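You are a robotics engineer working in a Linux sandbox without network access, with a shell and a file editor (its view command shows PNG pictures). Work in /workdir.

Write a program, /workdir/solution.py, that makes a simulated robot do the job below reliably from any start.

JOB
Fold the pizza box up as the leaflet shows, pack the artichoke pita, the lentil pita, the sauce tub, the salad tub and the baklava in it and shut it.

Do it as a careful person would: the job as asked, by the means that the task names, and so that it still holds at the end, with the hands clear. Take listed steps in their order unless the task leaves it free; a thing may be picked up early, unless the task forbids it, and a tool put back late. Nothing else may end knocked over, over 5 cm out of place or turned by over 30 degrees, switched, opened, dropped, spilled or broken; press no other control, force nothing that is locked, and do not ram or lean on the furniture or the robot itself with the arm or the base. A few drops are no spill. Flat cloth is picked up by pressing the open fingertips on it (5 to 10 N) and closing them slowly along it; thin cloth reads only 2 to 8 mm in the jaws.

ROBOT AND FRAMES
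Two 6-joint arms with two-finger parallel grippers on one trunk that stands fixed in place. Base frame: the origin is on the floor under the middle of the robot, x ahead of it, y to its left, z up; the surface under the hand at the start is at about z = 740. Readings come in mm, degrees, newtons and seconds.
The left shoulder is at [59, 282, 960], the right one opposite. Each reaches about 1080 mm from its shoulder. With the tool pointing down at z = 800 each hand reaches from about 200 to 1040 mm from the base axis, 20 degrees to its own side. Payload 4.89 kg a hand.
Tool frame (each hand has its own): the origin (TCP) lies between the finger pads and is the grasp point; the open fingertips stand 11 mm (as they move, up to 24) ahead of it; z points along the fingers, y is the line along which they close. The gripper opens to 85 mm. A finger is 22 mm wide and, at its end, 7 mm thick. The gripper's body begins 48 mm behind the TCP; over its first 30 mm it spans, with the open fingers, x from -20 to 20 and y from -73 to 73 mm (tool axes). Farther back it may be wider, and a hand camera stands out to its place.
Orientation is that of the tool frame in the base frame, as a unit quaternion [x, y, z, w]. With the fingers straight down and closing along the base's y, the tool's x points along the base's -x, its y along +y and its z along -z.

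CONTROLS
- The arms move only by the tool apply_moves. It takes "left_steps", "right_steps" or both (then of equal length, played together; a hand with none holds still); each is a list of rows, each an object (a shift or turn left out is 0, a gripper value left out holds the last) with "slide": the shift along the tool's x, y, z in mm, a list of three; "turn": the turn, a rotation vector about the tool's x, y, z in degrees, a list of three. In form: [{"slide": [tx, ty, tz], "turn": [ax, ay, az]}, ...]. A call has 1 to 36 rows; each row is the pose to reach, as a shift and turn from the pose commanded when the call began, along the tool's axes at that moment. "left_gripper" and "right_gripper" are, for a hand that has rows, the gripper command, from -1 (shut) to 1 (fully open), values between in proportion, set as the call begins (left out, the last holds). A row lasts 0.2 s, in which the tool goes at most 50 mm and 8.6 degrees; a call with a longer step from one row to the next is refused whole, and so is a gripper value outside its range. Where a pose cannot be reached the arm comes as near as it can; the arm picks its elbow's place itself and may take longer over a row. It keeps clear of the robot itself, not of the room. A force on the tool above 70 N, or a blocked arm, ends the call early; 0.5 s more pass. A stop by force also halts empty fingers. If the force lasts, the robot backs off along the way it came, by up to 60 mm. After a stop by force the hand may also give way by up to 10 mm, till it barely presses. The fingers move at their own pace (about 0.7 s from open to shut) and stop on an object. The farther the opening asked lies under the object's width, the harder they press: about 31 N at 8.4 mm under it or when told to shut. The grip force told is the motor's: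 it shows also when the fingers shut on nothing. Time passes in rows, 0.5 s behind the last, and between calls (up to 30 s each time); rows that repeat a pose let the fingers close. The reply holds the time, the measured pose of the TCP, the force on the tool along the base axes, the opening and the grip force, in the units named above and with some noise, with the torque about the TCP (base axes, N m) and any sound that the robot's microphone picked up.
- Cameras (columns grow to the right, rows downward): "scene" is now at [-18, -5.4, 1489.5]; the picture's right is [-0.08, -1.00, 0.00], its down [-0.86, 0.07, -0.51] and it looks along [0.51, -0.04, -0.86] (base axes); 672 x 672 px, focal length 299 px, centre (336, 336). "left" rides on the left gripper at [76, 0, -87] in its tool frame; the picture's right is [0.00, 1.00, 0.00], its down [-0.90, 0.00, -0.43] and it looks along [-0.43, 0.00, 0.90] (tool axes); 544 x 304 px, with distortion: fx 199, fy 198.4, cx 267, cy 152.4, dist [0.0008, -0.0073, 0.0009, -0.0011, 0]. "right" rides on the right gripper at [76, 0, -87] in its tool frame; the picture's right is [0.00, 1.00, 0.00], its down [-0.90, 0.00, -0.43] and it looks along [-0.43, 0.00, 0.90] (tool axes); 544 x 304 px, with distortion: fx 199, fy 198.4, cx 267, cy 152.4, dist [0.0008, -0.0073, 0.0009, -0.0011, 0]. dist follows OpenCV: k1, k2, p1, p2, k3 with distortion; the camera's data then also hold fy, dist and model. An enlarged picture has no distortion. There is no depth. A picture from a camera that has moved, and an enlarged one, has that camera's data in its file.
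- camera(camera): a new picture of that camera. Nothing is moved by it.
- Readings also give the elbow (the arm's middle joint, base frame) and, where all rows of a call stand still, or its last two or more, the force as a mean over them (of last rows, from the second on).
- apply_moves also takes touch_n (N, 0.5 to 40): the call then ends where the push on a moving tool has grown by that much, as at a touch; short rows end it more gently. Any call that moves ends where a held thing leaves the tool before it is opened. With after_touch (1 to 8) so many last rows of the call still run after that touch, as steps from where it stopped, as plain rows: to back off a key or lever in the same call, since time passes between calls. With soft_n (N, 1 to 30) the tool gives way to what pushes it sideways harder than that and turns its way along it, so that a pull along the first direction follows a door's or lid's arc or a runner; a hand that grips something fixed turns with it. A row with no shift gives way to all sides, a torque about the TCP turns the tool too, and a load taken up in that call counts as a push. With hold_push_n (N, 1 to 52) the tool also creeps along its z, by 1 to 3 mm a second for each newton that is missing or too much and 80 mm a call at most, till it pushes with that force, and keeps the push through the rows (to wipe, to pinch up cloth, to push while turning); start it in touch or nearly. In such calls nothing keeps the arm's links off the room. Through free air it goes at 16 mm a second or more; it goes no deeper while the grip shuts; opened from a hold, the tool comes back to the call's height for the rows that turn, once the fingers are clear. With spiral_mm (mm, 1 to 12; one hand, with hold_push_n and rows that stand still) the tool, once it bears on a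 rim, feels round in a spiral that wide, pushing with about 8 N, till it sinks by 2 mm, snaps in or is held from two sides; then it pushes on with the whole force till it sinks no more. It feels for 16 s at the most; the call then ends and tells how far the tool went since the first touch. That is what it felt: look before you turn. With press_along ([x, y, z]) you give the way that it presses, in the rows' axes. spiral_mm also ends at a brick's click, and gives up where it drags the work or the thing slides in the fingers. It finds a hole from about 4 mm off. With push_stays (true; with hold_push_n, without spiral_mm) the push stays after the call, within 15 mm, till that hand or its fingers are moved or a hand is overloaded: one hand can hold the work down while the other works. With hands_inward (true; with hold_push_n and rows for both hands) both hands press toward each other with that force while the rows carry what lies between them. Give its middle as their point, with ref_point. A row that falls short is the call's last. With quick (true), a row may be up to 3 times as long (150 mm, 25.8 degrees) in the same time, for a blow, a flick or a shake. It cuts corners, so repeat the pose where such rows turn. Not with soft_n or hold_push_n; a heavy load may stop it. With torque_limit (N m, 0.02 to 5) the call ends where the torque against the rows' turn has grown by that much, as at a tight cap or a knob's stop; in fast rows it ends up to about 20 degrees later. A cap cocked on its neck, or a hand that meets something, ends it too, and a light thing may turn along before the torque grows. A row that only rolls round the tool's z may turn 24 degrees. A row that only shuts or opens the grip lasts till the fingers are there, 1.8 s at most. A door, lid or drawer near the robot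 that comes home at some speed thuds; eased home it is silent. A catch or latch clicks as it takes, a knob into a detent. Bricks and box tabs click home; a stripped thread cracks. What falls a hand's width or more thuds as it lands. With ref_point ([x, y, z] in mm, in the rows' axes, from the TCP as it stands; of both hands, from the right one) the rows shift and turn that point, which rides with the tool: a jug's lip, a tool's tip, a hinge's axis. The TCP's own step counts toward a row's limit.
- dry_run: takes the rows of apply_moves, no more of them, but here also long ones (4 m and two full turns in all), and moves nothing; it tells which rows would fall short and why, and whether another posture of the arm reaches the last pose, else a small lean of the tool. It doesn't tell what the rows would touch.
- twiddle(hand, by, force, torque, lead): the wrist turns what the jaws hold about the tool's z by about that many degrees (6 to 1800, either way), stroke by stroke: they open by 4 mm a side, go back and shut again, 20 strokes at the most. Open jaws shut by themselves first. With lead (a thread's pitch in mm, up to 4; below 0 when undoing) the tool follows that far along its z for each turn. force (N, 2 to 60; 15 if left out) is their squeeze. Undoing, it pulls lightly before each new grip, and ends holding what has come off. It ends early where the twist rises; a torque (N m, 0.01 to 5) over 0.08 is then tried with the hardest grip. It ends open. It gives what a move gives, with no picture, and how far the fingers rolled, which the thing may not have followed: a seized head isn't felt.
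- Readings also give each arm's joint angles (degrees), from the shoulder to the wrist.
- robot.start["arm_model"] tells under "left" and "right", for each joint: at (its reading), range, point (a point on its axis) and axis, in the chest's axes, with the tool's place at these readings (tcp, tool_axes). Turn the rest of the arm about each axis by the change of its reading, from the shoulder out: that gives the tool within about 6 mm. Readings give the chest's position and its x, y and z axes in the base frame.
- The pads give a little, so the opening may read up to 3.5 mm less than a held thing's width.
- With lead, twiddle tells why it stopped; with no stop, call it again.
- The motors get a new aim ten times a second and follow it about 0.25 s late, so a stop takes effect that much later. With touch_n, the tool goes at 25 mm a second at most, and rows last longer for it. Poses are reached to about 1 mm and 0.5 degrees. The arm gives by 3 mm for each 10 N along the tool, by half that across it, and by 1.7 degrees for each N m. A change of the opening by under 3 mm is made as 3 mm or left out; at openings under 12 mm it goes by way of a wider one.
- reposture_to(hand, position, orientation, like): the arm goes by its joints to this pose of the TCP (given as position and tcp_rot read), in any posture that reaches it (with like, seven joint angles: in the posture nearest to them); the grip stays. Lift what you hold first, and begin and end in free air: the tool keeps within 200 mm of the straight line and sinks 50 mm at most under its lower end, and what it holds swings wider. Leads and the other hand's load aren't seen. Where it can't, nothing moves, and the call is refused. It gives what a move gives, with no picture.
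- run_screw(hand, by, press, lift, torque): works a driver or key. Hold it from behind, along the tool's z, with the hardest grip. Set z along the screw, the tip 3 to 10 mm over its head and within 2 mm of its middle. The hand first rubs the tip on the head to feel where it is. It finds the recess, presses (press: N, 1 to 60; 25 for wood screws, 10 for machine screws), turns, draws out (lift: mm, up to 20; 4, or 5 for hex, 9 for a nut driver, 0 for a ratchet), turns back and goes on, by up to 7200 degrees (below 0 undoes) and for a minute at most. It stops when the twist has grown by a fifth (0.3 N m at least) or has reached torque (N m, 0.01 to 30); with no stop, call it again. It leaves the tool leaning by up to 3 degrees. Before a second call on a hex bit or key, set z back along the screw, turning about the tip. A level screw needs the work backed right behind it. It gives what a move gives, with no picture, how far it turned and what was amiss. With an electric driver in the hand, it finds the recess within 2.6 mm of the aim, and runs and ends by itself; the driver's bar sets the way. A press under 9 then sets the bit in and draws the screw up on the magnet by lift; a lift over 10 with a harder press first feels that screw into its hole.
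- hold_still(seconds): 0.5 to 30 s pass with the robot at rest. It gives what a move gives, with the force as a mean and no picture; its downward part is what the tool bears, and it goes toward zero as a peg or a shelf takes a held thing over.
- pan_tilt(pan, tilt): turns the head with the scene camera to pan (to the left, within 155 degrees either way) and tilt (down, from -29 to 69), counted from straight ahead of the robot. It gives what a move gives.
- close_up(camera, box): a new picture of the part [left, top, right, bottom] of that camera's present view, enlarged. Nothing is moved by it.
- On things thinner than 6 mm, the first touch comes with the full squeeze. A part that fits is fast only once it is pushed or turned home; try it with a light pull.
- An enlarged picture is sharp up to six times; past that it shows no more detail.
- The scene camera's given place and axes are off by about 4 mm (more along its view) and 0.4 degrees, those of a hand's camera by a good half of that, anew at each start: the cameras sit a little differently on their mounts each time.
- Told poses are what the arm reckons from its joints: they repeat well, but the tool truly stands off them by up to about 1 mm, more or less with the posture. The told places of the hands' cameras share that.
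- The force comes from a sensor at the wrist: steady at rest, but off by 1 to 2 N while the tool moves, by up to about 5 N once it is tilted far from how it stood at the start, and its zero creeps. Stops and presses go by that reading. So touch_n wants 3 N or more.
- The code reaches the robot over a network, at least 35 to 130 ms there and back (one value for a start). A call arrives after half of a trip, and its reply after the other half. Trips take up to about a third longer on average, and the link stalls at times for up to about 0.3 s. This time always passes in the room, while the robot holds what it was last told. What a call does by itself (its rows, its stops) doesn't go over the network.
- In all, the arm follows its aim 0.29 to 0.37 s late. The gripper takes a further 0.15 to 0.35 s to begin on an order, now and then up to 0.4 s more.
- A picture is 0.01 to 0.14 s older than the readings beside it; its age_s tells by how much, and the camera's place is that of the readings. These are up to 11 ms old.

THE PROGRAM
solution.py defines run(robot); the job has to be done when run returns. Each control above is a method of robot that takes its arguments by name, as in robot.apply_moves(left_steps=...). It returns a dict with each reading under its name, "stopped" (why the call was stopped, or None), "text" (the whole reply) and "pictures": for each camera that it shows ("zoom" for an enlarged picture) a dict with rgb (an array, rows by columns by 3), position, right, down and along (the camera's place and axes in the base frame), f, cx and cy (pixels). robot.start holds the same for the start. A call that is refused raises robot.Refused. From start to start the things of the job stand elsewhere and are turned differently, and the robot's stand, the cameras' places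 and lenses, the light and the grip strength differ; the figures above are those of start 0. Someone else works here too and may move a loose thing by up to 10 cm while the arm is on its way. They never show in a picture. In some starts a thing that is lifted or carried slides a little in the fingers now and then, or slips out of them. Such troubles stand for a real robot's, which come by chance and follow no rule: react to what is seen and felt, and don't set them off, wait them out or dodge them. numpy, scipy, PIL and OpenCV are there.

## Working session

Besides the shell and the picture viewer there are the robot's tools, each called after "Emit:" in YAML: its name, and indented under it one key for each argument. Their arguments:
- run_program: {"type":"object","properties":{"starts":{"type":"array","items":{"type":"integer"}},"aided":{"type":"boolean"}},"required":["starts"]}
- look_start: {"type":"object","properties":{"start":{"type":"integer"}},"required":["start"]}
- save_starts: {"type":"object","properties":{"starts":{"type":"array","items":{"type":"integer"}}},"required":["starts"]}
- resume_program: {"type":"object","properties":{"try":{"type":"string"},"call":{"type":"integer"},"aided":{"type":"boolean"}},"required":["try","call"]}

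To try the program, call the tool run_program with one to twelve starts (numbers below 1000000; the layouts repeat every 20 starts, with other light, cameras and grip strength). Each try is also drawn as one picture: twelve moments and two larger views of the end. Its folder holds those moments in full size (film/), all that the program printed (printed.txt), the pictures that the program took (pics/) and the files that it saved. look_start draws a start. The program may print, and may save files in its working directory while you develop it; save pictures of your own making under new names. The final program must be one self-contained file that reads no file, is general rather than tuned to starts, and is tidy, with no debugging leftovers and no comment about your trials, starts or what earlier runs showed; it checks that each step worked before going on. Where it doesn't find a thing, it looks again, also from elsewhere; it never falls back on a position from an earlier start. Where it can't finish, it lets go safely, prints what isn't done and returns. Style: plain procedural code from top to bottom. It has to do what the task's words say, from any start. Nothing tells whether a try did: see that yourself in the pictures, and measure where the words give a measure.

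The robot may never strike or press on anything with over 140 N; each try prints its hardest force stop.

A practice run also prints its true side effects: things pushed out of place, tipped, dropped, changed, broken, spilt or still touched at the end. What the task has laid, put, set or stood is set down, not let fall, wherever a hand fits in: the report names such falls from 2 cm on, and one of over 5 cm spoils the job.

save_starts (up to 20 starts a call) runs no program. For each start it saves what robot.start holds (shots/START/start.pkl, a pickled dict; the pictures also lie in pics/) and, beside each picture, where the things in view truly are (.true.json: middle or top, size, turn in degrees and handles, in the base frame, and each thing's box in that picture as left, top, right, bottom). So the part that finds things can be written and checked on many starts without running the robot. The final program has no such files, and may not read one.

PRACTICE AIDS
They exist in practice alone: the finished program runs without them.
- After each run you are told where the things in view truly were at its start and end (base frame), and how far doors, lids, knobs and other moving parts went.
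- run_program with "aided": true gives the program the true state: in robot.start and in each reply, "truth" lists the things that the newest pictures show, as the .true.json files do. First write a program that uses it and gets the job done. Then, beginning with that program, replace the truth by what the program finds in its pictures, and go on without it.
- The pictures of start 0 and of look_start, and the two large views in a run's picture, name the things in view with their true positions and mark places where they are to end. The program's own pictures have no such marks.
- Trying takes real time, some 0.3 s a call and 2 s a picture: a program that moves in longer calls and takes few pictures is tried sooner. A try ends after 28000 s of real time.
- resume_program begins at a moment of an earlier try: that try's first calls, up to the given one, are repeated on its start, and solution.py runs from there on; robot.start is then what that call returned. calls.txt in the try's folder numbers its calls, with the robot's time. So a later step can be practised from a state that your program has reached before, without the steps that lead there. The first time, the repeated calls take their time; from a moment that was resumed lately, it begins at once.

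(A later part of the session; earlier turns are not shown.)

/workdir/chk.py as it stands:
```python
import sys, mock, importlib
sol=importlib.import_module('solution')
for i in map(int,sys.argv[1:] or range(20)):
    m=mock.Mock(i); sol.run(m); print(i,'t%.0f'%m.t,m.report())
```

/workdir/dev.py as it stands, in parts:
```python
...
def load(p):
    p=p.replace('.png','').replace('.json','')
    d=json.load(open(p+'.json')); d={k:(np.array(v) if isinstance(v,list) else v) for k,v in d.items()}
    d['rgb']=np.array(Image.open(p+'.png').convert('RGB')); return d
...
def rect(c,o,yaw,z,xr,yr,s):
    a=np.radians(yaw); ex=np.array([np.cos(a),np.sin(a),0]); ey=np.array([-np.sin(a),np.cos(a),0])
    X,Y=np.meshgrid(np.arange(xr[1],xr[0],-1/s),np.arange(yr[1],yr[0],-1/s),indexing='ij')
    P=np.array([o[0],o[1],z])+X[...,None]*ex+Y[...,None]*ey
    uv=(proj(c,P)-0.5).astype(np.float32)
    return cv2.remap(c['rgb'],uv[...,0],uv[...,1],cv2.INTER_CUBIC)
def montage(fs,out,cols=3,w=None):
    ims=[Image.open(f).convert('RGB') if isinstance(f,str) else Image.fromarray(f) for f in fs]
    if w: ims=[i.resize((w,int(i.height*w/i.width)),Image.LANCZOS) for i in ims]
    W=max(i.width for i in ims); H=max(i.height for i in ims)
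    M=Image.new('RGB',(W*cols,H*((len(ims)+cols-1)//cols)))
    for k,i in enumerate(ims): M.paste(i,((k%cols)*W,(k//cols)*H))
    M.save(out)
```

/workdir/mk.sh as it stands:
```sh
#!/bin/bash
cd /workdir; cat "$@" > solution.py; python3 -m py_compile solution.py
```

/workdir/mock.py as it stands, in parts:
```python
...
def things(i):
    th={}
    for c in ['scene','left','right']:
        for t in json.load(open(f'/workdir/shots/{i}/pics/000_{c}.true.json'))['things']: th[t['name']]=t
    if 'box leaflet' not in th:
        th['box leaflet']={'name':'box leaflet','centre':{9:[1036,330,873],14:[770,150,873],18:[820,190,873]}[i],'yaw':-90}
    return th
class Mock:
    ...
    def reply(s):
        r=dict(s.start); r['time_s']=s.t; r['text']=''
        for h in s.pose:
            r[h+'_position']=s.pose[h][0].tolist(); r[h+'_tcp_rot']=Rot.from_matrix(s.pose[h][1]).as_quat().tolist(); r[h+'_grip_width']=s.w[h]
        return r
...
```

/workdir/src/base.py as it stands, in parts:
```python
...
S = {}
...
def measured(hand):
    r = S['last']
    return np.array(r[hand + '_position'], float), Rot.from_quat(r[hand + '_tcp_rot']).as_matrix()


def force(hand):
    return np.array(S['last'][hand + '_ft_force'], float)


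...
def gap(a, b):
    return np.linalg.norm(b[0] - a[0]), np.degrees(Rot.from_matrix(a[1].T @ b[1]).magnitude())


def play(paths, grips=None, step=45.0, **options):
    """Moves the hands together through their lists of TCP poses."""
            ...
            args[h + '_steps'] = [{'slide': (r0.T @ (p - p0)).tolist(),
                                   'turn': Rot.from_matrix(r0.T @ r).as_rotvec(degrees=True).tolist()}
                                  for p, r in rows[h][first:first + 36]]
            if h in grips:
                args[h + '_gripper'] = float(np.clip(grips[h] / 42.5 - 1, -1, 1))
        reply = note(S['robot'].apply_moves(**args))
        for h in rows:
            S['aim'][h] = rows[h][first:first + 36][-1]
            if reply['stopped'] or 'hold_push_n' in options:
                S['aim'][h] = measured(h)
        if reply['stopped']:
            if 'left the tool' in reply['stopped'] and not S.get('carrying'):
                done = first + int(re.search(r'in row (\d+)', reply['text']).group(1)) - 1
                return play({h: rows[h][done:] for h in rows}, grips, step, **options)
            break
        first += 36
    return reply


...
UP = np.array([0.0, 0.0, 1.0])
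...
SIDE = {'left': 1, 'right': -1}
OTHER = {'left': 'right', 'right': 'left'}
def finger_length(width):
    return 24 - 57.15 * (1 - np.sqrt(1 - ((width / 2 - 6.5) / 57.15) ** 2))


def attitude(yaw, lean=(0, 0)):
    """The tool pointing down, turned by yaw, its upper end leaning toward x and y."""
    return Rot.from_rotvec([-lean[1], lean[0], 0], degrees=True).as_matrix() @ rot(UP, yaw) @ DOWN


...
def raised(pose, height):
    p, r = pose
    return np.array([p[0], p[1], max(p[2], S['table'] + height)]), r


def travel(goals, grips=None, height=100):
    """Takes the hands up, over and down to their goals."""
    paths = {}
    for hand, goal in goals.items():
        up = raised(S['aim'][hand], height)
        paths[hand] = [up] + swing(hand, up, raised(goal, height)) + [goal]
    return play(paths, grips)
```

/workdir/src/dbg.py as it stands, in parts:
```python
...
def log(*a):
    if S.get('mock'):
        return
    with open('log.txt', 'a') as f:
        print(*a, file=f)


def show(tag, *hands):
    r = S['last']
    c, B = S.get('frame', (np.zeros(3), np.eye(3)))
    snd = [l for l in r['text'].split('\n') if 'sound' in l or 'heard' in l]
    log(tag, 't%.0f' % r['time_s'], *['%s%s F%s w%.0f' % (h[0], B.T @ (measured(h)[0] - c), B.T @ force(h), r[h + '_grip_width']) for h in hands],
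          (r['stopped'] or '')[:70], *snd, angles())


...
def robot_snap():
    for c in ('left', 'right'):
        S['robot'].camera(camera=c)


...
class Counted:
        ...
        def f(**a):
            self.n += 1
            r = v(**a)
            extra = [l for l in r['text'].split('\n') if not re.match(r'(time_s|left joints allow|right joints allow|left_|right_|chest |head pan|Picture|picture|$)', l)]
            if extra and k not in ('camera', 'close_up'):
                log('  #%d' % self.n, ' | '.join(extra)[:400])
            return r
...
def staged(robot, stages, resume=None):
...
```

View /workdir/pics/lay.png

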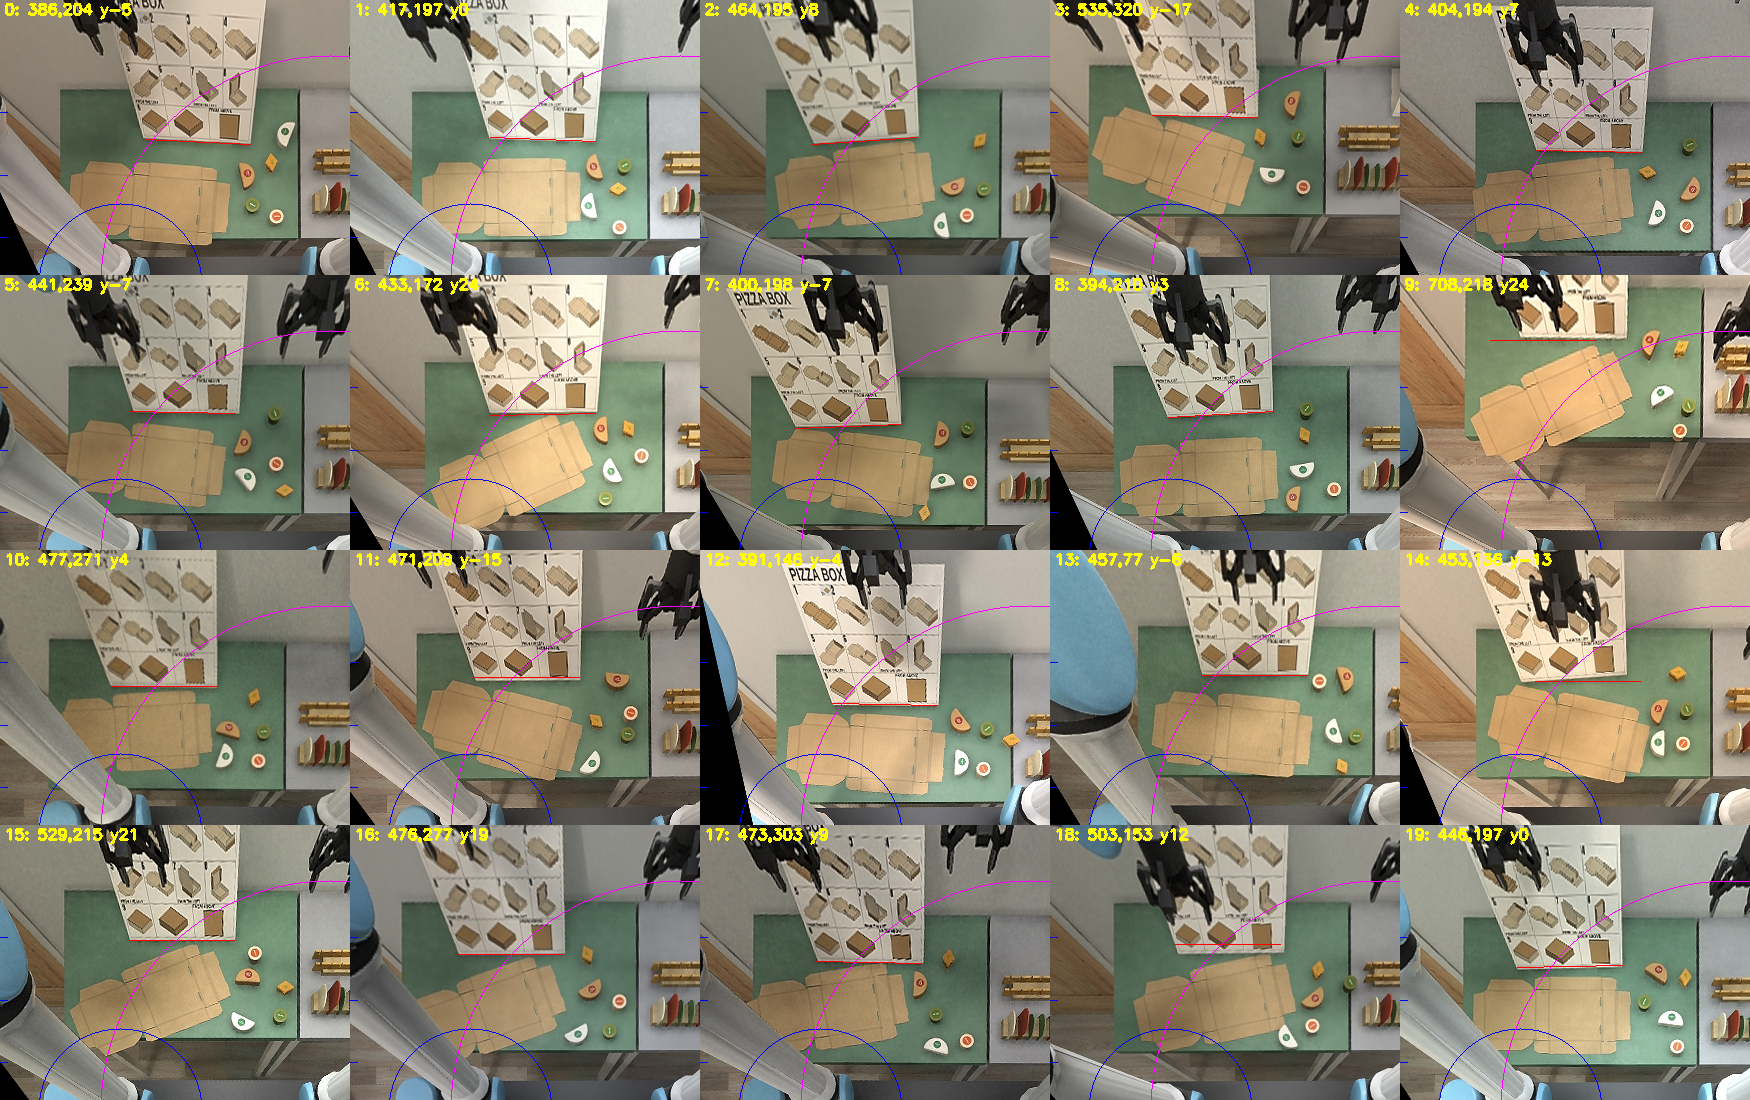

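```bash
cd /workdir; cat > edges.py <<'EOF'
import dev, mock, numpy as np, cv2, json
out={}
for i in range(20):
    c=dev.load(f'shots/{i}/pics/000_scene')
    im=dev.rect(c,(0,0),0,740,(100,1200),(-500,900),0.5).astype(float)
    g=(im[...,1]>1.12*im[...,0])&(im[...,1]>1.1*im[...,2])
    g=cv2.morphologyEx(g.astype(np.uint8),cv2.MORPH_OPEN,np.ones((5,5)))
    n,l,st,_=cv2.connectedComponentsWithStats(g); g=np.isin(l,[k for k in range(1,n) if st[k,4]>2000])
    r,cc=np.nonzero(g); P=np.stack([1200-2*r,900-2*cc],1).astype(np.float32)
    (cx,cy),(w,h),a=cv2.minAreaRect(P)
    if w>h: w,h,a=h,w,a-90
    a=(a+90)%180-90
    th=mock.things(i); lf=th['box leaflet']; b=th['pizza box']
    food=[th[k]['centre'] for k in th if k.endswith(('pita','tub','lava'))]
    out[i]=dict(front=cx-w/2,left=cy+h/2,yaw=a)
    print(i,'front %.0f depth %.0f left %.0f len %.0f yaw %.1f'%(cx-w/2,w,cy+h/2,h,a),'strip %.0f'%(lf['centre'][0]-96-(cx-w/2)),'leaf y %.0f yaw %.0f'%(lf['centre'][1],lf['yaw']+90),'box',b['centre'][:2],b['yaw'],'food ymax',max(f[1] for f in food))
json.dump(out,open('edges.json','w'))
EOF
python3 edges.py
```

```text
0 front 240 depth 604 left 658 len 950 yaw 0.0 strip 393 leaf y 102 yaw -3 box [386.0, 204.0] -5.0 food ymax -89.0
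1 front 236 depth 600 left 652 len 942 yaw 0.0 strip 407 leaf y 124 yaw -2 box [417.0, 197.0] 0.0 food ymax -51.0
2 front 243 depth 604 left 638 len 940 yaw -0.2 strip 393 leaf y 247 yaw 4 box [464.0, 195.0] 8.0 food ymax -55.0
3 front 338 depth 600 left 743 len 936 yaw -0.3 strip 398 leaf y 280 yaw -1 box [535.0, 320.0] -17.0 food ymax 61.0
4 front 194 depth 598 left 598 len 942 yaw 0.0 strip 399 leaf y 141 yaw -1 box [404.0, 194.0] 7.0 food ymax -85.0
5 front 240 depth 602 left 626 len 938 yaw 0.0 strip 410 leaf y 169 yaw -1 box [441.0, 239.0] -7.0 food ymax -59.0
6 front 244 depth 608 left 600 len 952 yaw 0.0 strip 397 leaf y 129 yaw 1 box [433.0, 172.0] 24.0 food ymax -93.0
7 front 198 depth 595 left 697 len 938 yaw -0.3 strip 396 leaf y 309 yaw 2 box [400.0, 198.0] -7.0 food ymax 3.0
8 front 238 depth 600 left 646 len 940 yaw 0.0 strip 405 leaf y 222 yaw 3 box [394.0, 210.0] 3.0 food ymax -68.0
9 front 542 depth 607 left 636 len 937 yaw -0.5 strip 398 leaf y 330 yaw 0 box [708.0, 218.0] 24.0 food ymax -81.0
10 front 239 depth 601 left 705 len 943 yaw -0.7 strip 414 leaf y 239 yaw 0 box [477.0, 271.0] 4.0 food ymax -8.0
11 front 282 depth 592 left 633 len 927 yaw 0.4 strip 409 leaf y 193 yaw 0 box [471.0, 209.0] -15.0 food ymax -61.0
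12 front 188 depth 600 left 594 len 936 yaw 0.0 strip 396 leaf y 158 yaw -1 box [391.0, 146.0] -4.0 food ymax -127.0
13 front 292 depth 601 left 548 len 942 yaw -0.1 strip 406 leaf y 80 yaw 0 box [457.0, 77.0] -6.0 food ymax -170.0
14 front 288 depth 597 left 593 len 934 yaw 0.2 strip 386 leaf y 150 yaw 0 box [453.0, 136.0] -13.0 food ymax -125.0
15 front 340 depth 599 left 644 len 936 yaw -0.1 strip 399 leaf y 171 yaw 0 box [529.0, 215.0] 21.0 food ymax -61.0
16 front 290 depth 604 left 692 len 938 yaw 0.0 strip 391 leaf y 255 yaw 0 box [476.0, 277.0] 19.0 food ymax -7.0
17 front 243 depth 599 left 688 len 942 yaw -0.2 strip 406 leaf y 224 yaw -1 box [473.0, 303.0] 9.0 food ymax 27.0
18 front 289 depth 604 left 645 len 942 yaw 0.2 strip 435 leaf y 190 yaw 0 box [503.0, 153.0] 12.0 food ymax -38.0
19 front 232 depth 602 left 648 len 938 yaw 0.0 strip 403 leaf y 221 yaw 1 box [446.0, 197.0] 0.0 food ymax -77.0
```

```bash
cd /workdir; ls runs/016_start1/pics runs/014_start1/pics | tr '\n' ' '; python3 - <<'EOF'
import dev, numpy as np, cv2,glob
ims=[]
for f in ['runs/014_start1/pics/000_scene']+sorted(glob.glob('runs/016_start1/pics/*_right.png'))[:2]:
    c=dev.load(f); im=np.ascontiguousarray(dev.rect(c,(0,0),0,740,(180,620),(-50,420),1.2))
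    for x in (236,250,261.5): cv2.line(im,(0,int((620-x)*1.2)),(60,int((620-x)*1.2)),(255,0,0),1)
    ims.append(im)
dev.montage(ims,'pics/a.png',3)
EOF
```

```text
runs/014_start1/pics: 000_left.json 000_left.png 000_right.json 000_right.png 000_scene.json 000_scene.png 008_left.json 008_left.png 009_right.json 009_right.png 018_left.json 018_left.png 019_right.json 019_right.png  runs/016_start1/pics: 021_left.json 021_left.png 022_right.json 022_right.png 048_left.json 048_left.png 049_right.json 049_right.png 055_left.json 055_left.png 056_right.json 056_right.png 
```

View /workdir/pics/a.png

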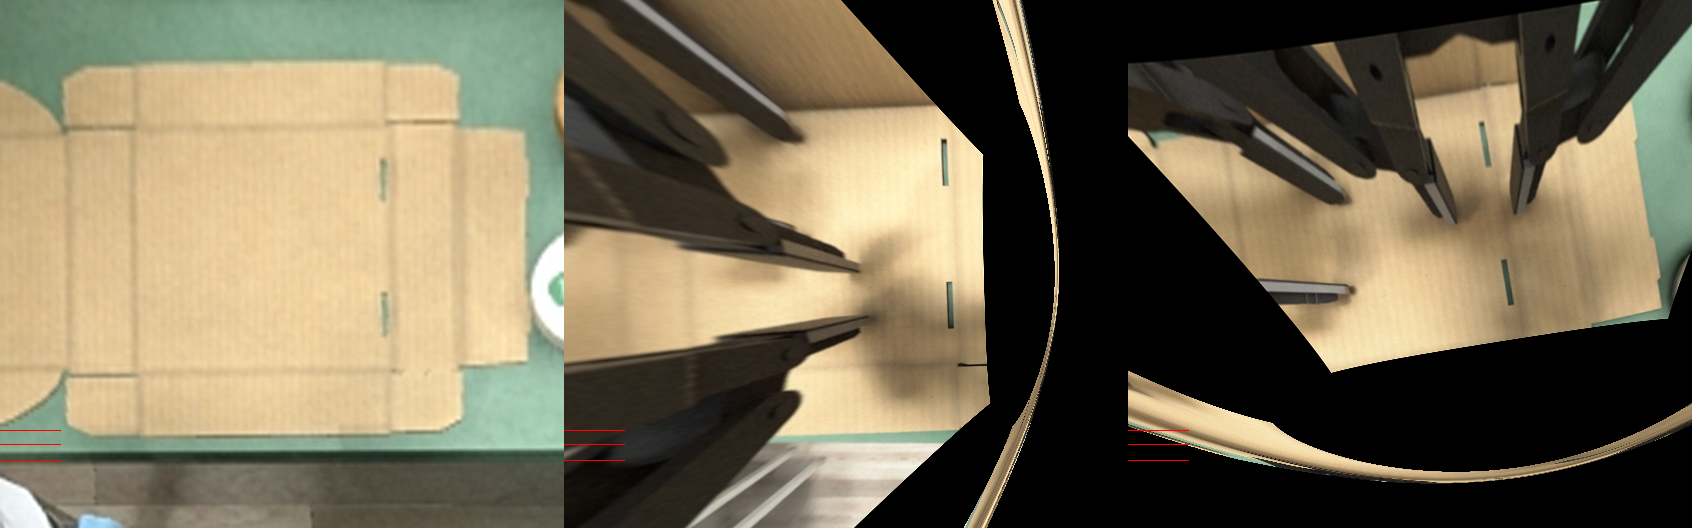

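```bash
cd /workdir
python3 - <<'EOF'
import json
e=json.load(open('/workdir/edges.json'))
for k in e: e[k]['front']=round((e[k]['front']+10)/50)*50
json.dump(e,open('/workdir/edges.json','w'))
s=open('/workdir/src/base.py').read()
s=s.replace("""            if reply['stopped'] or 'hold_push_n' in options:
                S['aim'][h] = measured(h)
""","""            astray = np.linalg.norm(force(h)) < 3 and gap(S['aim'][h], measured(h))[0] > 2.5
            if reply['stopped'] or 'hold_push_n' in options or astray:
                S['aim'][h] = measured(h)
""")
open('/workdir/src/base.py','w').write(s)
EOF
cat > src/fold.py <<'EOF'


def on_box(x, y, z):
    return S['box'][0] + S['box'][1] @ [x, y, z]


def box_pose(point, yaw, lean=(0, 0), spot=(0, 0, 0)):
    """The TCP pose that puts a spot of the tool at a point of the box's frame."""
    r = S['box'][1] @ attitude(yaw, lean)
    return on_box(*point) - r @ np.array(spot, float), r


def box_force(hand):
    return S['box'][1].T @ force(hand)


def shifted(pose, by):
    return pose[0] + by, pose[1]


def hold_pose(hand, x, y, lean=20, width=70):
    return box_pose((x, y, 6), -90 * SIDE[hand], (0, lean * SIDE[hand]), (11, 0, finger_length(width)))


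def push(hand, poses, direction, newtons, **options):
    along = (S['aim'][hand][1].T @ direction).tolist()
    return play({hand: poses}, hold_push_n=newtons, press_along=along, **options)


def press_down(hand, newtons):
    push(hand, [S['aim'][hand]] * 3, -UP, newtons, push_stays=True)


def drag(by):
    hand = 'right'
    travel({hand: hold_pose(hand, -40, -25)}, {hand: 70})
    push(hand, [S['aim'][hand]] * 2, -UP, 12)
    show('pressed', hand)
    start = S['aim'][hand]
    push(hand, [shifted(start, np.array(by) * t) for t in (0.25, 0.5, 0.75, 1)], -UP, 12)
    show('dragged', hand)


def pry(hand, tip, edge, inward, newtons):
    play({hand: [tip(edge + 8, -1), tip(edge + 2, -1.5), tip(edge - 3, -1.5)]})
    show('edge', hand)
    start = S['aim'][hand]
    push(hand, [start] * 2 + [shifted(start, UP * z) for z in (3, 6, 10, 14, 19, 24)], inward, newtons)
    show('lifted', hand)


def fold_side(s):
    hand = 'left' if s > 0 else 'right'
    holder, own, width = OTHER[hand], SIDE[hand], 30
    spot = (11, s * own * width / 2, finger_length(width))

    def tip(x, z, lean=0):
        return box_pose((s * x, own * (21 + lean), z), -90 * own, (8 * s, own * lean), spot)

    travel({hand: tip(163, 6), holder: hold_pose(holder, -s * 40, -own * 25)}, {hand: width, holder: 70})
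    press_down(holder, 40)
    show('hold', holder)
    pry(hand, tip, 154.5, S['box'][1] @ [-s, 0, 0], 19)
    play({hand: [tip(122, 36, 4)]})
    show('pried', hand, holder)
    play({hand: [tip(110, 38, 8), tip(98, 40, 12), tip(85, 38, 16), tip(73, 31, 20), tip(64, 21, 20), tip(60, 12, 20), tip(60, 5, 20), tip(60, 5, 20)]})
    show('flat', hand, holder)
    play({hand: [tip(64, 21, 20), tip(75, 35, 20), tip(92, 45, 20), tip(110, 48, 20), tip(115, 70, 20)]})
    show('free', hand)


def fold_ear(s, end):
    hand = 'left' if end > 0 else 'right'
    holder, own, width = OTHER[hand], SIDE[hand], 50

    def inner(u, v, z=33):
        return box_pose((s * (101.5 - u + width / 2), end * (104 + v), z), -90 * own, (0, 0), (0, 0, finger_length(width)))

    if S.get('holding') == (holder, end):
        travel({hand: inner(-46, 27)}, {hand: width})
    else:
        travel({hand: inner(-46, 27), holder: hold_pose(holder, 0, -end * 45, 20 if end < 0 else 8)}, {hand: width, holder: 70})
        press_down(holder, 35)
        S['holding'] = holder, end
    play({hand: [inner(-25, 31), inner(-5, 36), inner(15, 36), inner(30, 26), inner(38, 12), inner(38, -5), inner(34, -18), inner(28, -26)]})
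    show('swept', hand)
    play({hand: [inner(28, -26)]}, {hand: 4})
    show('squeezed', hand)
    play({hand: [inner(28, -26)] * 2 + [inner(35, -15), inner(38, 0), inner(32, 14), inner(30, 16, 65)]}, {hand: width})
    show('free', hand)


def fold_front():
    hand, holder, width = 'right', 'left', 40
    length = finger_length(width)

    def outer(y, z):
        return box_pose((0, -y, z), 0, (0, -6), (0, -width / 2, length))

    def inner(y, z):
        return box_pose((0, -y, z), 0, (0, 0), (0, width / 2, length))

    travel({hand: outer(226, 6)}, {hand: width})
    pry(hand, outer, 217.5, S['box'][1] @ [0, 1, 0], 14)
    play({hand: [outer(195, 45), outer(178, 65), outer(165, 76), outer(150, 84)]})
    show('pried', hand)
    play({hand: [outer(175, 85), outer(215, 85), inner(235, 85), inner(235, 36)]})
    show('under', hand)
    arc = [inner(111 + 96 * np.cos(a), 1.5 + 96 * np.sin(a)) for a in np.radians([25, 40, 55, 70, 85])]
    play({hand: arc + [inner(105, 97)]})
    show('up', hand)
    play({hand: [inner(92, 94), inner(80, 84), inner(72, 72), inner(70, 58)]})
    show('over', hand)
    play({hand: [inner(70, 46), inner(70, 34), inner(70, 22), inner(70, 14)]})
    show('down', hand)
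    robot_snap()
    play({holder: [raised(S['aim'][holder], 40)]})
    play({hand: [S['aim'][hand]]}, {hand: 0})
    S['holding'] = None
    show('squeezed', hand)
    play({hand: [S['aim'][hand]]}, {hand: 30})
    show('open', hand)
    robot_snap()
EOF
cat > src/e1.py <<'EOF'


def run(robot):
    staged(robot, [('drag', lambda: drag([14, 25, 0])), ('far', lambda: fold_side(1)), ('near', lambda: fold_side(-1)), ('ear1', lambda: fold_ear(1, -1)), ('ear2', lambda: fold_ear(-1, -1)), ('front', fold_front)])
EOF
./mk.sh src/base.py src/fold.py src/dbg.py src/e1.py; python3 chk.py 1 19; cat > lg.sh <<'EOF'
#!/bin/bash
cd /workdir; for d in $(ls -d runs/* | tail -${1:-1}); do echo $d; cat $d/log.txt | sed -E 's/\[ +/[/g; s/ +/ /g'; done
EOF
```

```text
1 t71 
19 t70 far left leaflet -4 link1 #6; ear1 right leaflet -11 link-1 #18
```

Emit:
run_program:
  starts: [1]
  aided: true

```text
start 1: the program ran to its end; ended at 91 s after 45 calls; force stops 0; side effects: none; picture: runs/017_start1/film.png
truly, at the start (base frame, mm): pizza box middle [417.0, 197.0, 741.0], turned 0.0 degrees; artichoke pita middle [369.0, -51.0, 753.0], turned 12.0 degrees; pizza box inside top [417.0, 199.0, 743.0], turned 0.0 degrees; lentil pita middle [520.0, -71.0, 753.0], turned 17.0 degrees; sauce tub middle [285.0, -171.0, 754.0], turned 54.0 degrees; salad tub middle [524.0, -193.0, 754.0], turned 119.0 degrees; baklava middle [439.0, -168.0, 752.0], turned 91.0 degrees; pizza box right back ear middle [544.0, 331.0, 741.0], turned to 0.0 degrees (shut 90.0, open 0.0); box leaflet middle [739.0, 124.0, 873.0], turned -92.0 degrees; pizza box right side middle [545.0, 198.0, 741.0], turned to 0.0 degrees (shut 90.0, open 0.0); pizza box right lid wing middle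 [533.0, 463.0, 741.0], turned to 0.0 degrees (shut 90.0, open 0.0); pizza box back wall middle [416.0, 331.0, 741.0], turned to -0.0 degrees (shut 90.0, open 0.0); slotted comb middle [564.0, -465.0, 764.0], turned -90.0 degrees; slotted comb middle [516.0, -465.0, 764.0], turned -90.0 degrees; medium divider middle [380.0, -365.0, 782.0], turned 0.0 degrees; tall divider middle [380.0, -405.0, 790.0], turned 0.0 degrees
truly, at the end (base frame, mm): pizza box middle [431.0, 220.0, 741.0], turned 1.0 degrees; artichoke pita middle [369.0, -51.0, 753.0], turned 12.0 degrees; pizza box inside top [431.0, 222.0, 743.0], turned 1.0 degrees; lentil pita middle [520.0, -71.0, 753.0], turned 17.0 degrees; sauce tub middle [285.0, -171.0, 754.0], turned 54.0 degrees; salad tub middle [524.0, -193.0, 754.0], turned 119.0 degrees; baklava middle [439.0, -168.0, 752.0], turned 91.0 degrees; pizza box front wall middle [434.0, 87.0, 742.0], turned to 0.5 degrees (shut 90.0, open 0.0); pizza box wall top middle [435.0, 57.0, 742.0], turned to 5.2 degrees (shut 90.0, open 0.0); pizza box back wall middle [428.0, 353.0, 742.0], turned to 0.1 degrees (shut 90.0, open 0.0); pizza box inner wall middle [436.0, 28.0, 746.0], turned to 2.7 degrees (shut 90.0, open 0.0); pizza box left front ear middle [306.0, 85.0, 742.0], turned to 0.2 degrees (shut 90.0, open 0.0); pizza box right side middle [559.0, 223.0, 744.0], turned to 4.3 degrees (shut 90.0, open 0.0); pizza box left side middle [303.0, 217.0, 742.0], turned to 1.0 degrees (shut 90.0, open 0.0); pizza box right front ear middle [562.0, 91.0, 744.0], turned to 0.0 degrees (shut 90.0, open 0.0); pizza box right back ear middle [556.0, 356.0, 744.0], turned to 0.1 degrees (shut 90.0, open 0.0)
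truly, parts that move: pizza box right back ear turns from 90 (shut) to 0 (open) degrees: 0 at the start, 0 to 0.1 on the way, 0.1 at the end; pizza box right side turns from 90 (shut) to 0 (open) degrees: 0 at the start, 0 to 4.3 on the way, 4.3 at the end; pizza box right lid wing turns from 90 (shut) to 0 (open) degrees: 0 at the start, 0 to 0 on the way, 0 at the end; pizza box back wall turns from 90 (shut) to 0 (open) degrees: -0 at the start, -0 to 0.1 on the way, 0.1 at the end; pizza box left side turns from 90 (shut) to 0 (open) degrees: 0 at the start, 0 to 1 on the way, 1 at the end; pizza box front wall turns from 90 (shut) to 0 (open) degrees: -0 at the start, -0 to 5.9 on the way, 0.5 at the end; pizza box left front ear turns from 90 (shut) to 0 (open) degrees: -0 at the start, -0 to 0.2 on the way, 0.2 at the end; pizza box wall top turns from 90 (shut) to 0 (open) degrees: -0 at the start, -0 to 6 on the way, 5.2 at the end
```

```bash
cd /workdir; ./lg.sh
```

```text
runs/017_start1
== drag from call 0
pressed t6 r[-40. -20.3 21.4] F[-0.1 -0.5 8.2] w71 box 417,197,741 y0 t0
dragged t9 r[-25.5 5.2 21.1] F[-0.7 -0.9 10.8] w72 box 428,218,741 y1 t0
== far from call 3
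 #4 stopped in row 2 (right hand): the held thing left the tool; the commanded pose is now the measured one
hold t16 r[-39.2 -19.4 19.9] F[-1.9 -1.8 27.6] w74 box 428,218,741 y1 t0
edge t18 l[141.6 9.5 25.8] F[3.4 -0.3 3.3] w31 box 428,218,741 y1 t0
lifted t21 l[131.1 9.7 47.9] F[-0.3 0.3 0.1] w30 rs=4 box 428,218,741 y1 t0
pried t22 l[110.3 15.9 61.6] F[0. 0.2 0.3] w30 r[-39.2 -17.1 13.1] F[-6. 1.5 39. ] w88 rs=4 box 428,218,741 y1 t0
flat t24 l[48.2 39.1 32.5] F[-0.5 0. 1.4] w30 r[-39.2 -17.1 13. ] F[-6. 1.8 39.5] w88 rs=4 box 428,218,741 y1 t0
free t26 l[103.5 38.9 97.2] F[-0.2 -0.6 0.5] w30 rs=4 box 428,218,741 y1 t0
== near from call 11
 #12 stopped in row 4 (right hand): the held thing left the tool; the commanded pose is now the measured one
hold t32 l[40.7 19.4 19.6] F[-2.6 -6.2 30.3] w75 rs=4 box 428,218,741 y1 t0
edge t34 r[-141.7 -10.4 25.6] F[-6.7 0. 5. ] w31 rs=4 box 428,218,741 y1 t0
lifted t36 r[-130.2 -10. 47.2] F[-0.6 -0.2 -0.6] w30 rs=4 box 431,219,741 y1 t0
pried t37 r[-111.2 -16. 62.2] F[-1. -0.3 -0.1] w30 l[42.3 19.9 18.6] F[-0.6 -4.4 37.9] w78 rs=4 box 431,219,741 y1 t0
flat t40 r[-48.6 -39.6 34. ] F[-0.1 0.3 1.1] w30 l[42.3 19.9 18.6] F[-1. -4.2 38.2] w78 rs=4 box 431,219,741 y1 t0
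free t42 r[-104.5 -39.8 98.3] F[0.1 0.3 0.2] w30 rs=4 box 431,219,741 y1 t0
== ear1 from call 19
 #20 stopped in row 3 (left hand): the held thing left the tool; the commanded pose is now the measured one
swept t51 r[98.1 -78.5 54.9] F[-0. -0.3 0. ] w50 rs=4 box 431,219,741 y1 t0
squeezed t54 r[98.5 -78.1 54.9] F[-0.3 -0.3 0.1] w5 rs=4 box 431,219,741 y1 t0
free t58 r[96.1 -120. 86.6] F[-0.1 -0.3 -0.8] w50 rs=4 box 431,219,741 y1 t0
== ear2 from call 25
swept t63 r[-99. -78.2 54.6] F[0.3 -0.5 0.5] w50 rs=4 box 431,219,741 y1 t0
squeezed t65 r[-99.1 -78. 54.4] F[0.1 -0.7 0.4] w4 rs=4 box 431,219,741 y1 t0
free t67 r[-96.4 -120.2 86.7] F[-0.3 -0.2 -0.4] w50 rs=4 box 431,219,741 y1 t0
== front from call 29
edge t73 r[-0.6 -198.5 24.4] F[-2.2 -6.2 2.6] w42 rs=4 box 431,219,741 y1 t0
lifted t75 r[-0.3 -194.8 46.4] F[-1.1 -7.8 0.7] w42 fw=6 iw=6 rs=4 wt=6 box 431,219,741 y1 t0
pried t77 r[0.5 -130.9 110.2] F[-0.3 -0.7 0.3] w40 iw=3 rs=4 wt=5 box 431,220,741 y1 t0
under t79 r[-0.5 -253.5 59.3] F[-0. -0.5 0.7] w40 iw=3 rs=4 wt=5 box 431,220,741 y1 t0
up t81 r[0.5 -123.8 121.2] F[-0.2 -0.5 -0.2] w40 iw=3 rs=4 wt=5 box 431,220,741 y1 t0
over t83 r[0.7 -88.5 82.8] F[-0.2 -0.4 0.4] w40 iw=3 rs=4 wt=5 box 431,220,741 y1 t0
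down t85 r[-0.5 -90.2 36.1] F[-0. -0.6 0.7] w40 iw=3 rs=4 wt=5 box 431,220,741 y1 t0
 #40 stopped in row 1 (left hand): the held thing left the tool; the commanded pose is now the measured one
squeezed t88 r[-0.2 -90. 35.9] F[-0.1 -0.7 0.7] w0 iw=3 rs=4 wt=5 box 431,220,741 y1 t0
open t90 r[-0.2 -90. 35.9] F[-0.2 -0.7 0.8] w30 iw=3 rs=4 wt=5 box 431,220,741 y1 t0
== end at call 45
```

```bash
cd /workdir
python3 - <<'EOF'
s=open('/workdir/src/fold.py').read()
a=s.index("def pry("); b=s.index("def fold_ear(")
s=s[:a]+'''def pry(hand, tip, hinge, radius, outward, newtons=20):
    edge = hinge + radius
    reach = edge - newtons / 1.7
    play({hand: [tip(edge + 8, -1), tip(edge + 2, -1.5), tip(edge - 5, -1.5), tip(reach, -1.5), tip(reach, -1.5)]})
    for _ in range(3):
        show('edge', hand)
        missing = newtons - force(hand) @ outward
        if abs(missing) < 2.5:
            break
        reach -= missing / 1.7
        play({hand: [tip(reach, -1.5)] * 2})
    play({hand: [tip(reach - radius * (1 - np.cos(a)), radius * np.sin(a)) for a in np.radians([3, 7, 12, 17, 23, 30])]
          + [tip(hinge + 30, 32), tip(hinge + 20, 36)]})


def fold_side(s):
    hand = 'left' if s > 0 else 'right'
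    holder, own, width = OTHER[hand], SIDE[hand], 30
    spot = (11, s * own * width / 2, finger_length(width))

    def tip(x, z, lean=0):
        return box_pose((s * x, own * 11, z), -90 * own, (8 * s, own * lean), spot)

    travel({hand: tip(163, 6), holder: hold_pose(holder, -s * 45, 0)}, {hand: width, holder: 0})
    press_down(holder, 40)
    show('hold', holder)
    pry(hand, tip, 101.5, 53, S['box'][1] @ [s, 0, 0])
    show('pried', hand, holder)
    play({hand: [tip(110, 38, 8), tip(98, 40, 14), tip(85, 38, 20), tip(73, 31, 20), tip(64, 21, 20), tip(60, 12, 20), tip(60, 5, 20), tip(60, 5, 20)]})
    show('flat', hand, holder)
    play({hand: [tip(64, 21, 20), tip(75, 35, 20), tip(92, 45, 20), tip(110, 48, 20), tip(115, 70, 20)]})
    show('free', hand)


'''+s[b:]
s=s.replace("lean=20, width=70","lean=20, width=0").replace("holder: 70","holder: 0").replace("{hand: 70}","{hand: 0}")
a=s.index("    pry(hand, outer"); b=s.index("    arc = [inner(111")
s=s[:a]+'''    pry(hand, outer, 163, 54.5, S['box'][1] @ [0, -1, 0], 18)
    show('pried', hand)
    play({hand: [outer(200, 40), outer(225, 45), outer(225, 60), inner(235, 60), inner(235, 36)]})
    show('under', hand)
    robot_snap()
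    return
'''+s[b:]
s=s.replace("hold_pose(hand, -40, -25)","hold_pose(hand, -45, 0)")
open('/workdir/src/fold.py','w').write(s)
EOF
./mk.sh src/base.py src/fold.py src/dbg.py src/e1.py; python3 chk.py 1
```

```text
1 t71 
```

Emit:
run_program:
  starts: [1]
  aided: true

```text
start 1: the program ran to its end; ended at 74 s after 31 calls; force stops 2, the hardest at 70 N; side effects: lunch box is still touched; picture: runs/018_start1/film.png
truly, at the start (base frame, mm): pizza box middle [417.0, 197.0, 741.0], turned 0.0 degrees; artichoke pita middle [369.0, -51.0, 753.0], turned 12.0 degrees; pizza box inside top [417.0, 199.0, 743.0], turned 0.0 degrees; lentil pita middle [520.0, -71.0, 753.0], turned 17.0 degrees; sauce tub middle [285.0, -171.0, 754.0], turned 54.0 degrees; salad tub middle [524.0, -193.0, 754.0], turned 119.0 degrees; baklava middle [439.0, -168.0, 752.0], turned 91.0 degrees; pizza box right back ear middle [544.0, 331.0, 741.0], turned to 0.0 degrees (shut 90.0, open 0.0); box leaflet middle [739.0, 124.0, 873.0], turned -92.0 degrees; pizza box right side middle [545.0, 198.0, 741.0], turned to 0.0 degrees (shut 90.0, open 0.0); pizza box right lid wing middle [533.0, 463.0, 741.0], turned to 0.0 degrees (shut 90.0, open 0.0); pizza box back wall middle [416.0, 331.0, 741.0], turned to -0.0 degrees (shut 90.0, open 0.0); slotted comb middle [564.0, -465.0, 764.0], turned -90.0 degrees; slotted comb middle [516.0, -465.0, 764.0], turned -90.0 degrees; medium divider middle [380.0, -365.0, 782.0], turned 0.0 degrees; tall divider middle [380.0, -405.0, 790.0], turned 0.0 degrees
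truly, at the end (base frame, mm): pizza box middle [431.0, 224.0, 741.0], turned 2.0 degrees; artichoke pita middle [369.0, -51.0, 753.0], turned 12.0 degrees; pizza box inside top [431.0, 226.0, 743.0], turned 2.0 degrees; lentil pita middle [520.0, -71.0, 753.0], turned 17.0 degrees; sauce tub middle [285.0, -171.0, 754.0], turned 54.0 degrees; salad tub middle [524.0, -193.0, 754.0], turned 119.0 degrees; baklava middle [439.0, -168.0, 752.0], turned 91.0 degrees; pizza box inner wall middle [438.0, 34.0, 751.0], turned to 20.3 degrees (shut 90.0, open 0.0); pizza box back wall middle [427.0, 357.0, 741.0], turned to 0.2 degrees (shut 90.0, open 0.0); pizza box wall top middle [437.0, 61.0, 742.0], turned to 1.3 degrees (shut 90.0, open 0.0); pizza box right side middle [537.0, 228.0, 768.0], turned to 81.3 degrees (shut 90.0, open 0.0); pizza box left side middle [327.0, 221.0, 768.0], turned to 82.5 degrees (shut 90.0, open 0.0); pizza box front wall middle [436.0, 91.0, 741.0], turned to -0.0 degrees (shut 90.0, open 0.0); pizza box right back ear middle [548.0, 356.0, 765.0], turned to -31.2 degrees (shut 90.0, open 0.0); pizza box left back ear middle [305.0, 346.0, 765.0], turned to -37.2 degrees (shut 90.0, open 0.0); pizza box right front ear middle [511.0, 124.0, 772.0], turned to 91.2 degrees (shut 90.0, open 0.0)
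truly, parts that move: pizza box right back ear turns from 90 (shut) to 0 (open) degrees: 0 at the start, -47.6 to 0 on the way, -31.2 at the end; pizza box right side turns from 90 (shut) to 0 (open) degrees: 0 at the start, 0 to 153.4 on the way, 81.3 at the end; pizza box right lid wing turns from 90 (shut) to 0 (open) degrees: 0 at the start, 0 to 0 on the way, 0 at the end; pizza box back wall turns from 90 (shut) to 0 (open) degrees: -0 at the start, -0 to 0.3 on the way, 0.2 at the end; pizza box left side turns from 90 (shut) to 0 (open) degrees: 0 at the start, 0 to 159.8 on the way, 82.5 at the end; pizza box front wall turns from 90 (shut) to 0 (open) degrees: -0 at the start, -0.2 to 0.1 on the way, -0 at the end; pizza box left back ear turns from 90 (shut) to 0 (open) degrees: 0 at the start, -75.4 to 0.2 on the way, -37.2 at the end; pizza box left front ear turns from 90 (shut) to 0 (open) degrees: -0 at the start, -75.4 to 172 on the way, 91.5 at the end
```

```bash
cd /workdir; ./lg.sh
```

```text
runs/018_start1
== drag from call 0
pressed t7 r[-44.5 2.8 28.9] F[-0.5 -0.5 8.7] w0 box 417,198,741 y0 t0
dragged t8 r[-30.8 26.2 28.9] F[-1.6 -4.5 12.5] w0 box 430,222,741 y2 t0
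== far from call 3
hold t14 r[-45. 3.8 28.5] F[-6.7 -4.6 37.5] w0 box 430,222,741 y2 t0
edge t17 l[138.6 -0.3 27.2] F[22. -0.5 0.5] w35 box 430,222,741 y2 t0
pried t19 l[116.7 -0.7 68.2] F[16.1 -0.8 13.4] w34 r[-45.2 3.9 28.5] F[-7.4 -4.7 39.8] w0 rs=54 box 430,222,741 y2 t0
flat t21 l[56.1 8.1 44.1] F[14.6 -4.1 25.3] w36 r[-45.2 3.9 28.5] F[-7.4 -4.4 39.6] w0 rbe=-48 rfe=-48 rs=153 box 430,222,741 y2 t0
free t25 l[104. 8.3 97.7] F[-0.1 -0.6 1.4] w30 rbe=-34 rfe=-34 rs=82 box 430,222,741 y2 t0
== near from call 9
 #10 stops so far: 1, the hardest at 70 N | stopped in row 8 (right hand): the force on the tool passed its limit at 70 N (the readings are from after the stop); the commanded pose is now the measured one
 #11 stops so far: 1, the hardest at 70 N
hold t29 l[46.1 -2.3 29.1] F[-2.1 -0.8 12.4] w0 rbe=-34 rfe=-34 rs=82 box 428,221,741 y2 t0
 #12 stops so far: 1, the hardest at 70 N
edge t31 r[-137.4 0.4 25.8] F[-16.8 -0.4 5.9] w35 rbe=-33 rfe=-33 rs=82 box 432,222,741 y2 t0
 #13 stops so far: 1, the hardest at 70 N
edge t32 r[-136.3 0.5 25.5] F[-19.6 -0.1 6.6] w36 rbe=-33 rfe=-33 rs=82 box 432,222,741 y2 t0
 #14 stops so far: 1, the hardest at 70 N
pried t35 r[-117.1 0.2 65.2] F[-17.5 -2.3 11.5] w35 l[50.2 -1.9 28.5] F[4.2 -1.8 37.7] w0 ls=49 rbe=-33 rfe=-33 rs=82 box 433,222,741 y2 t0
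 #15 stops so far: 1, the hardest at 70 N
flat t38 r[-50.9 -7.5 37.5] F[-6.2 3.8 13.2] w46 l[50.4 -1.8 28.5] F[4.6 -0.2 40.5] w0 lbe=-75 lfe=-75 ls=160 rbe=-32 rfe=-33 rs=82 box 433,222,741 y2 t0
 #16 stops so far: 1, the hardest at 70 N
free t40 r[-104.7 -9.2 97.4] F[0.4 -0.3 0.4] w32 lbe=-37 lfe=-37 ls=85 rbe=-32 rfe=-33 rs=82 box 433,222,741 y2 t0
== ear1 from call 16
 #17 stops so far: 2, the hardest at 70 N | stopped in row 12 (left hand): the force on the tool passed its limit at 70 N (the readings are from after the stop); the commanded pose is now the measured one
 #18 stops so far: 2, the hardest at 70 N
 #19 stops so far: 2, the hardest at 70 N
swept t48 r[98. -78.5 54.4] F[-0.7 -1. 0.4] w50 lbe=-37 ls=85 rbe=-32 rfe=141 rs=81 box 430,222,741 y2 t0
 #20 stops so far: 2, the hardest at 70 N
squeezed t50 r[97.5 -78.1 54.3] F[-2.2 0.3 0.3] w8 lbe=-37 ls=85 rbe=-32 rfe=172 rs=88 box 430,222,741 y2 t0
 #21 stops so far: 2, the hardest at 70 N
free t53 r[96.8 -120.5 86.3] F[-0.3 -0.2 -0.3] w50 lbe=-37 ls=85 rbe=-32 rfe=91 rs=81 box 430,222,741 y2 t0
== ear2 from call 21
 #22 stops so far: 2, the hardest at 70 N
 #23 stops so far: 2, the hardest at 70 N
swept t58 r[-98.5 -78.2 54.7] F[0.2 -1.5 0.1] w50 lbe=-37 lfe=141 ls=83 rbe=-32 rs=81 box 431,222,741 y2 t0
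 #24 stops so far: 2, the hardest at 70 N
squeezed t60 r[-98.6 -78.3 54.5] F[-1.8 0.3 2.1] w8 lbe=-37 lfe=172 ls=89 rbe=-32 rs=81 box 431,222,741 y2 t0
 #25 stops so far: 2, the hardest at 70 N
free t62 r[-96.5 -120.3 86.3] F[-0. -0.2 -0.8] w50 lbe=-37 lfe=92 ls=82 rbe=-32 rs=81 box 431,222,741 y2 t0
== front from call 25
 #26 stops so far: 2, the hardest at 70 N
 #27 stops so far: 2, the hardest at 70 N
edge t69 r[1. -194.7 24. ] F[-0.1 -17.7 5.2] w44 lfe=92 ls=82 rbe=-31 rfe=91 rs=81 box 431,224,741 y2 t0
 #28 stops so far: 2, the hardest at 70 N
pried t71 r[0.8 -170.5 67. ] F[-1.5 -17.1 18.2] w45 iw=49 lfe=92 ls=82 rbe=-31 rfe=91 rs=81 wt=8 box 431,224,741 y2 t0
 #29 stops so far: 2, the hardest at 70 N
under t73 r[0.6 -255.9 58.6] F[-0.5 -0.7 0.7] w40 iw=20 lbe=-37 ls=82 rbe=-31 rfe=91 rs=81 box 431,224,741 y2 t0
== end at call 31
```

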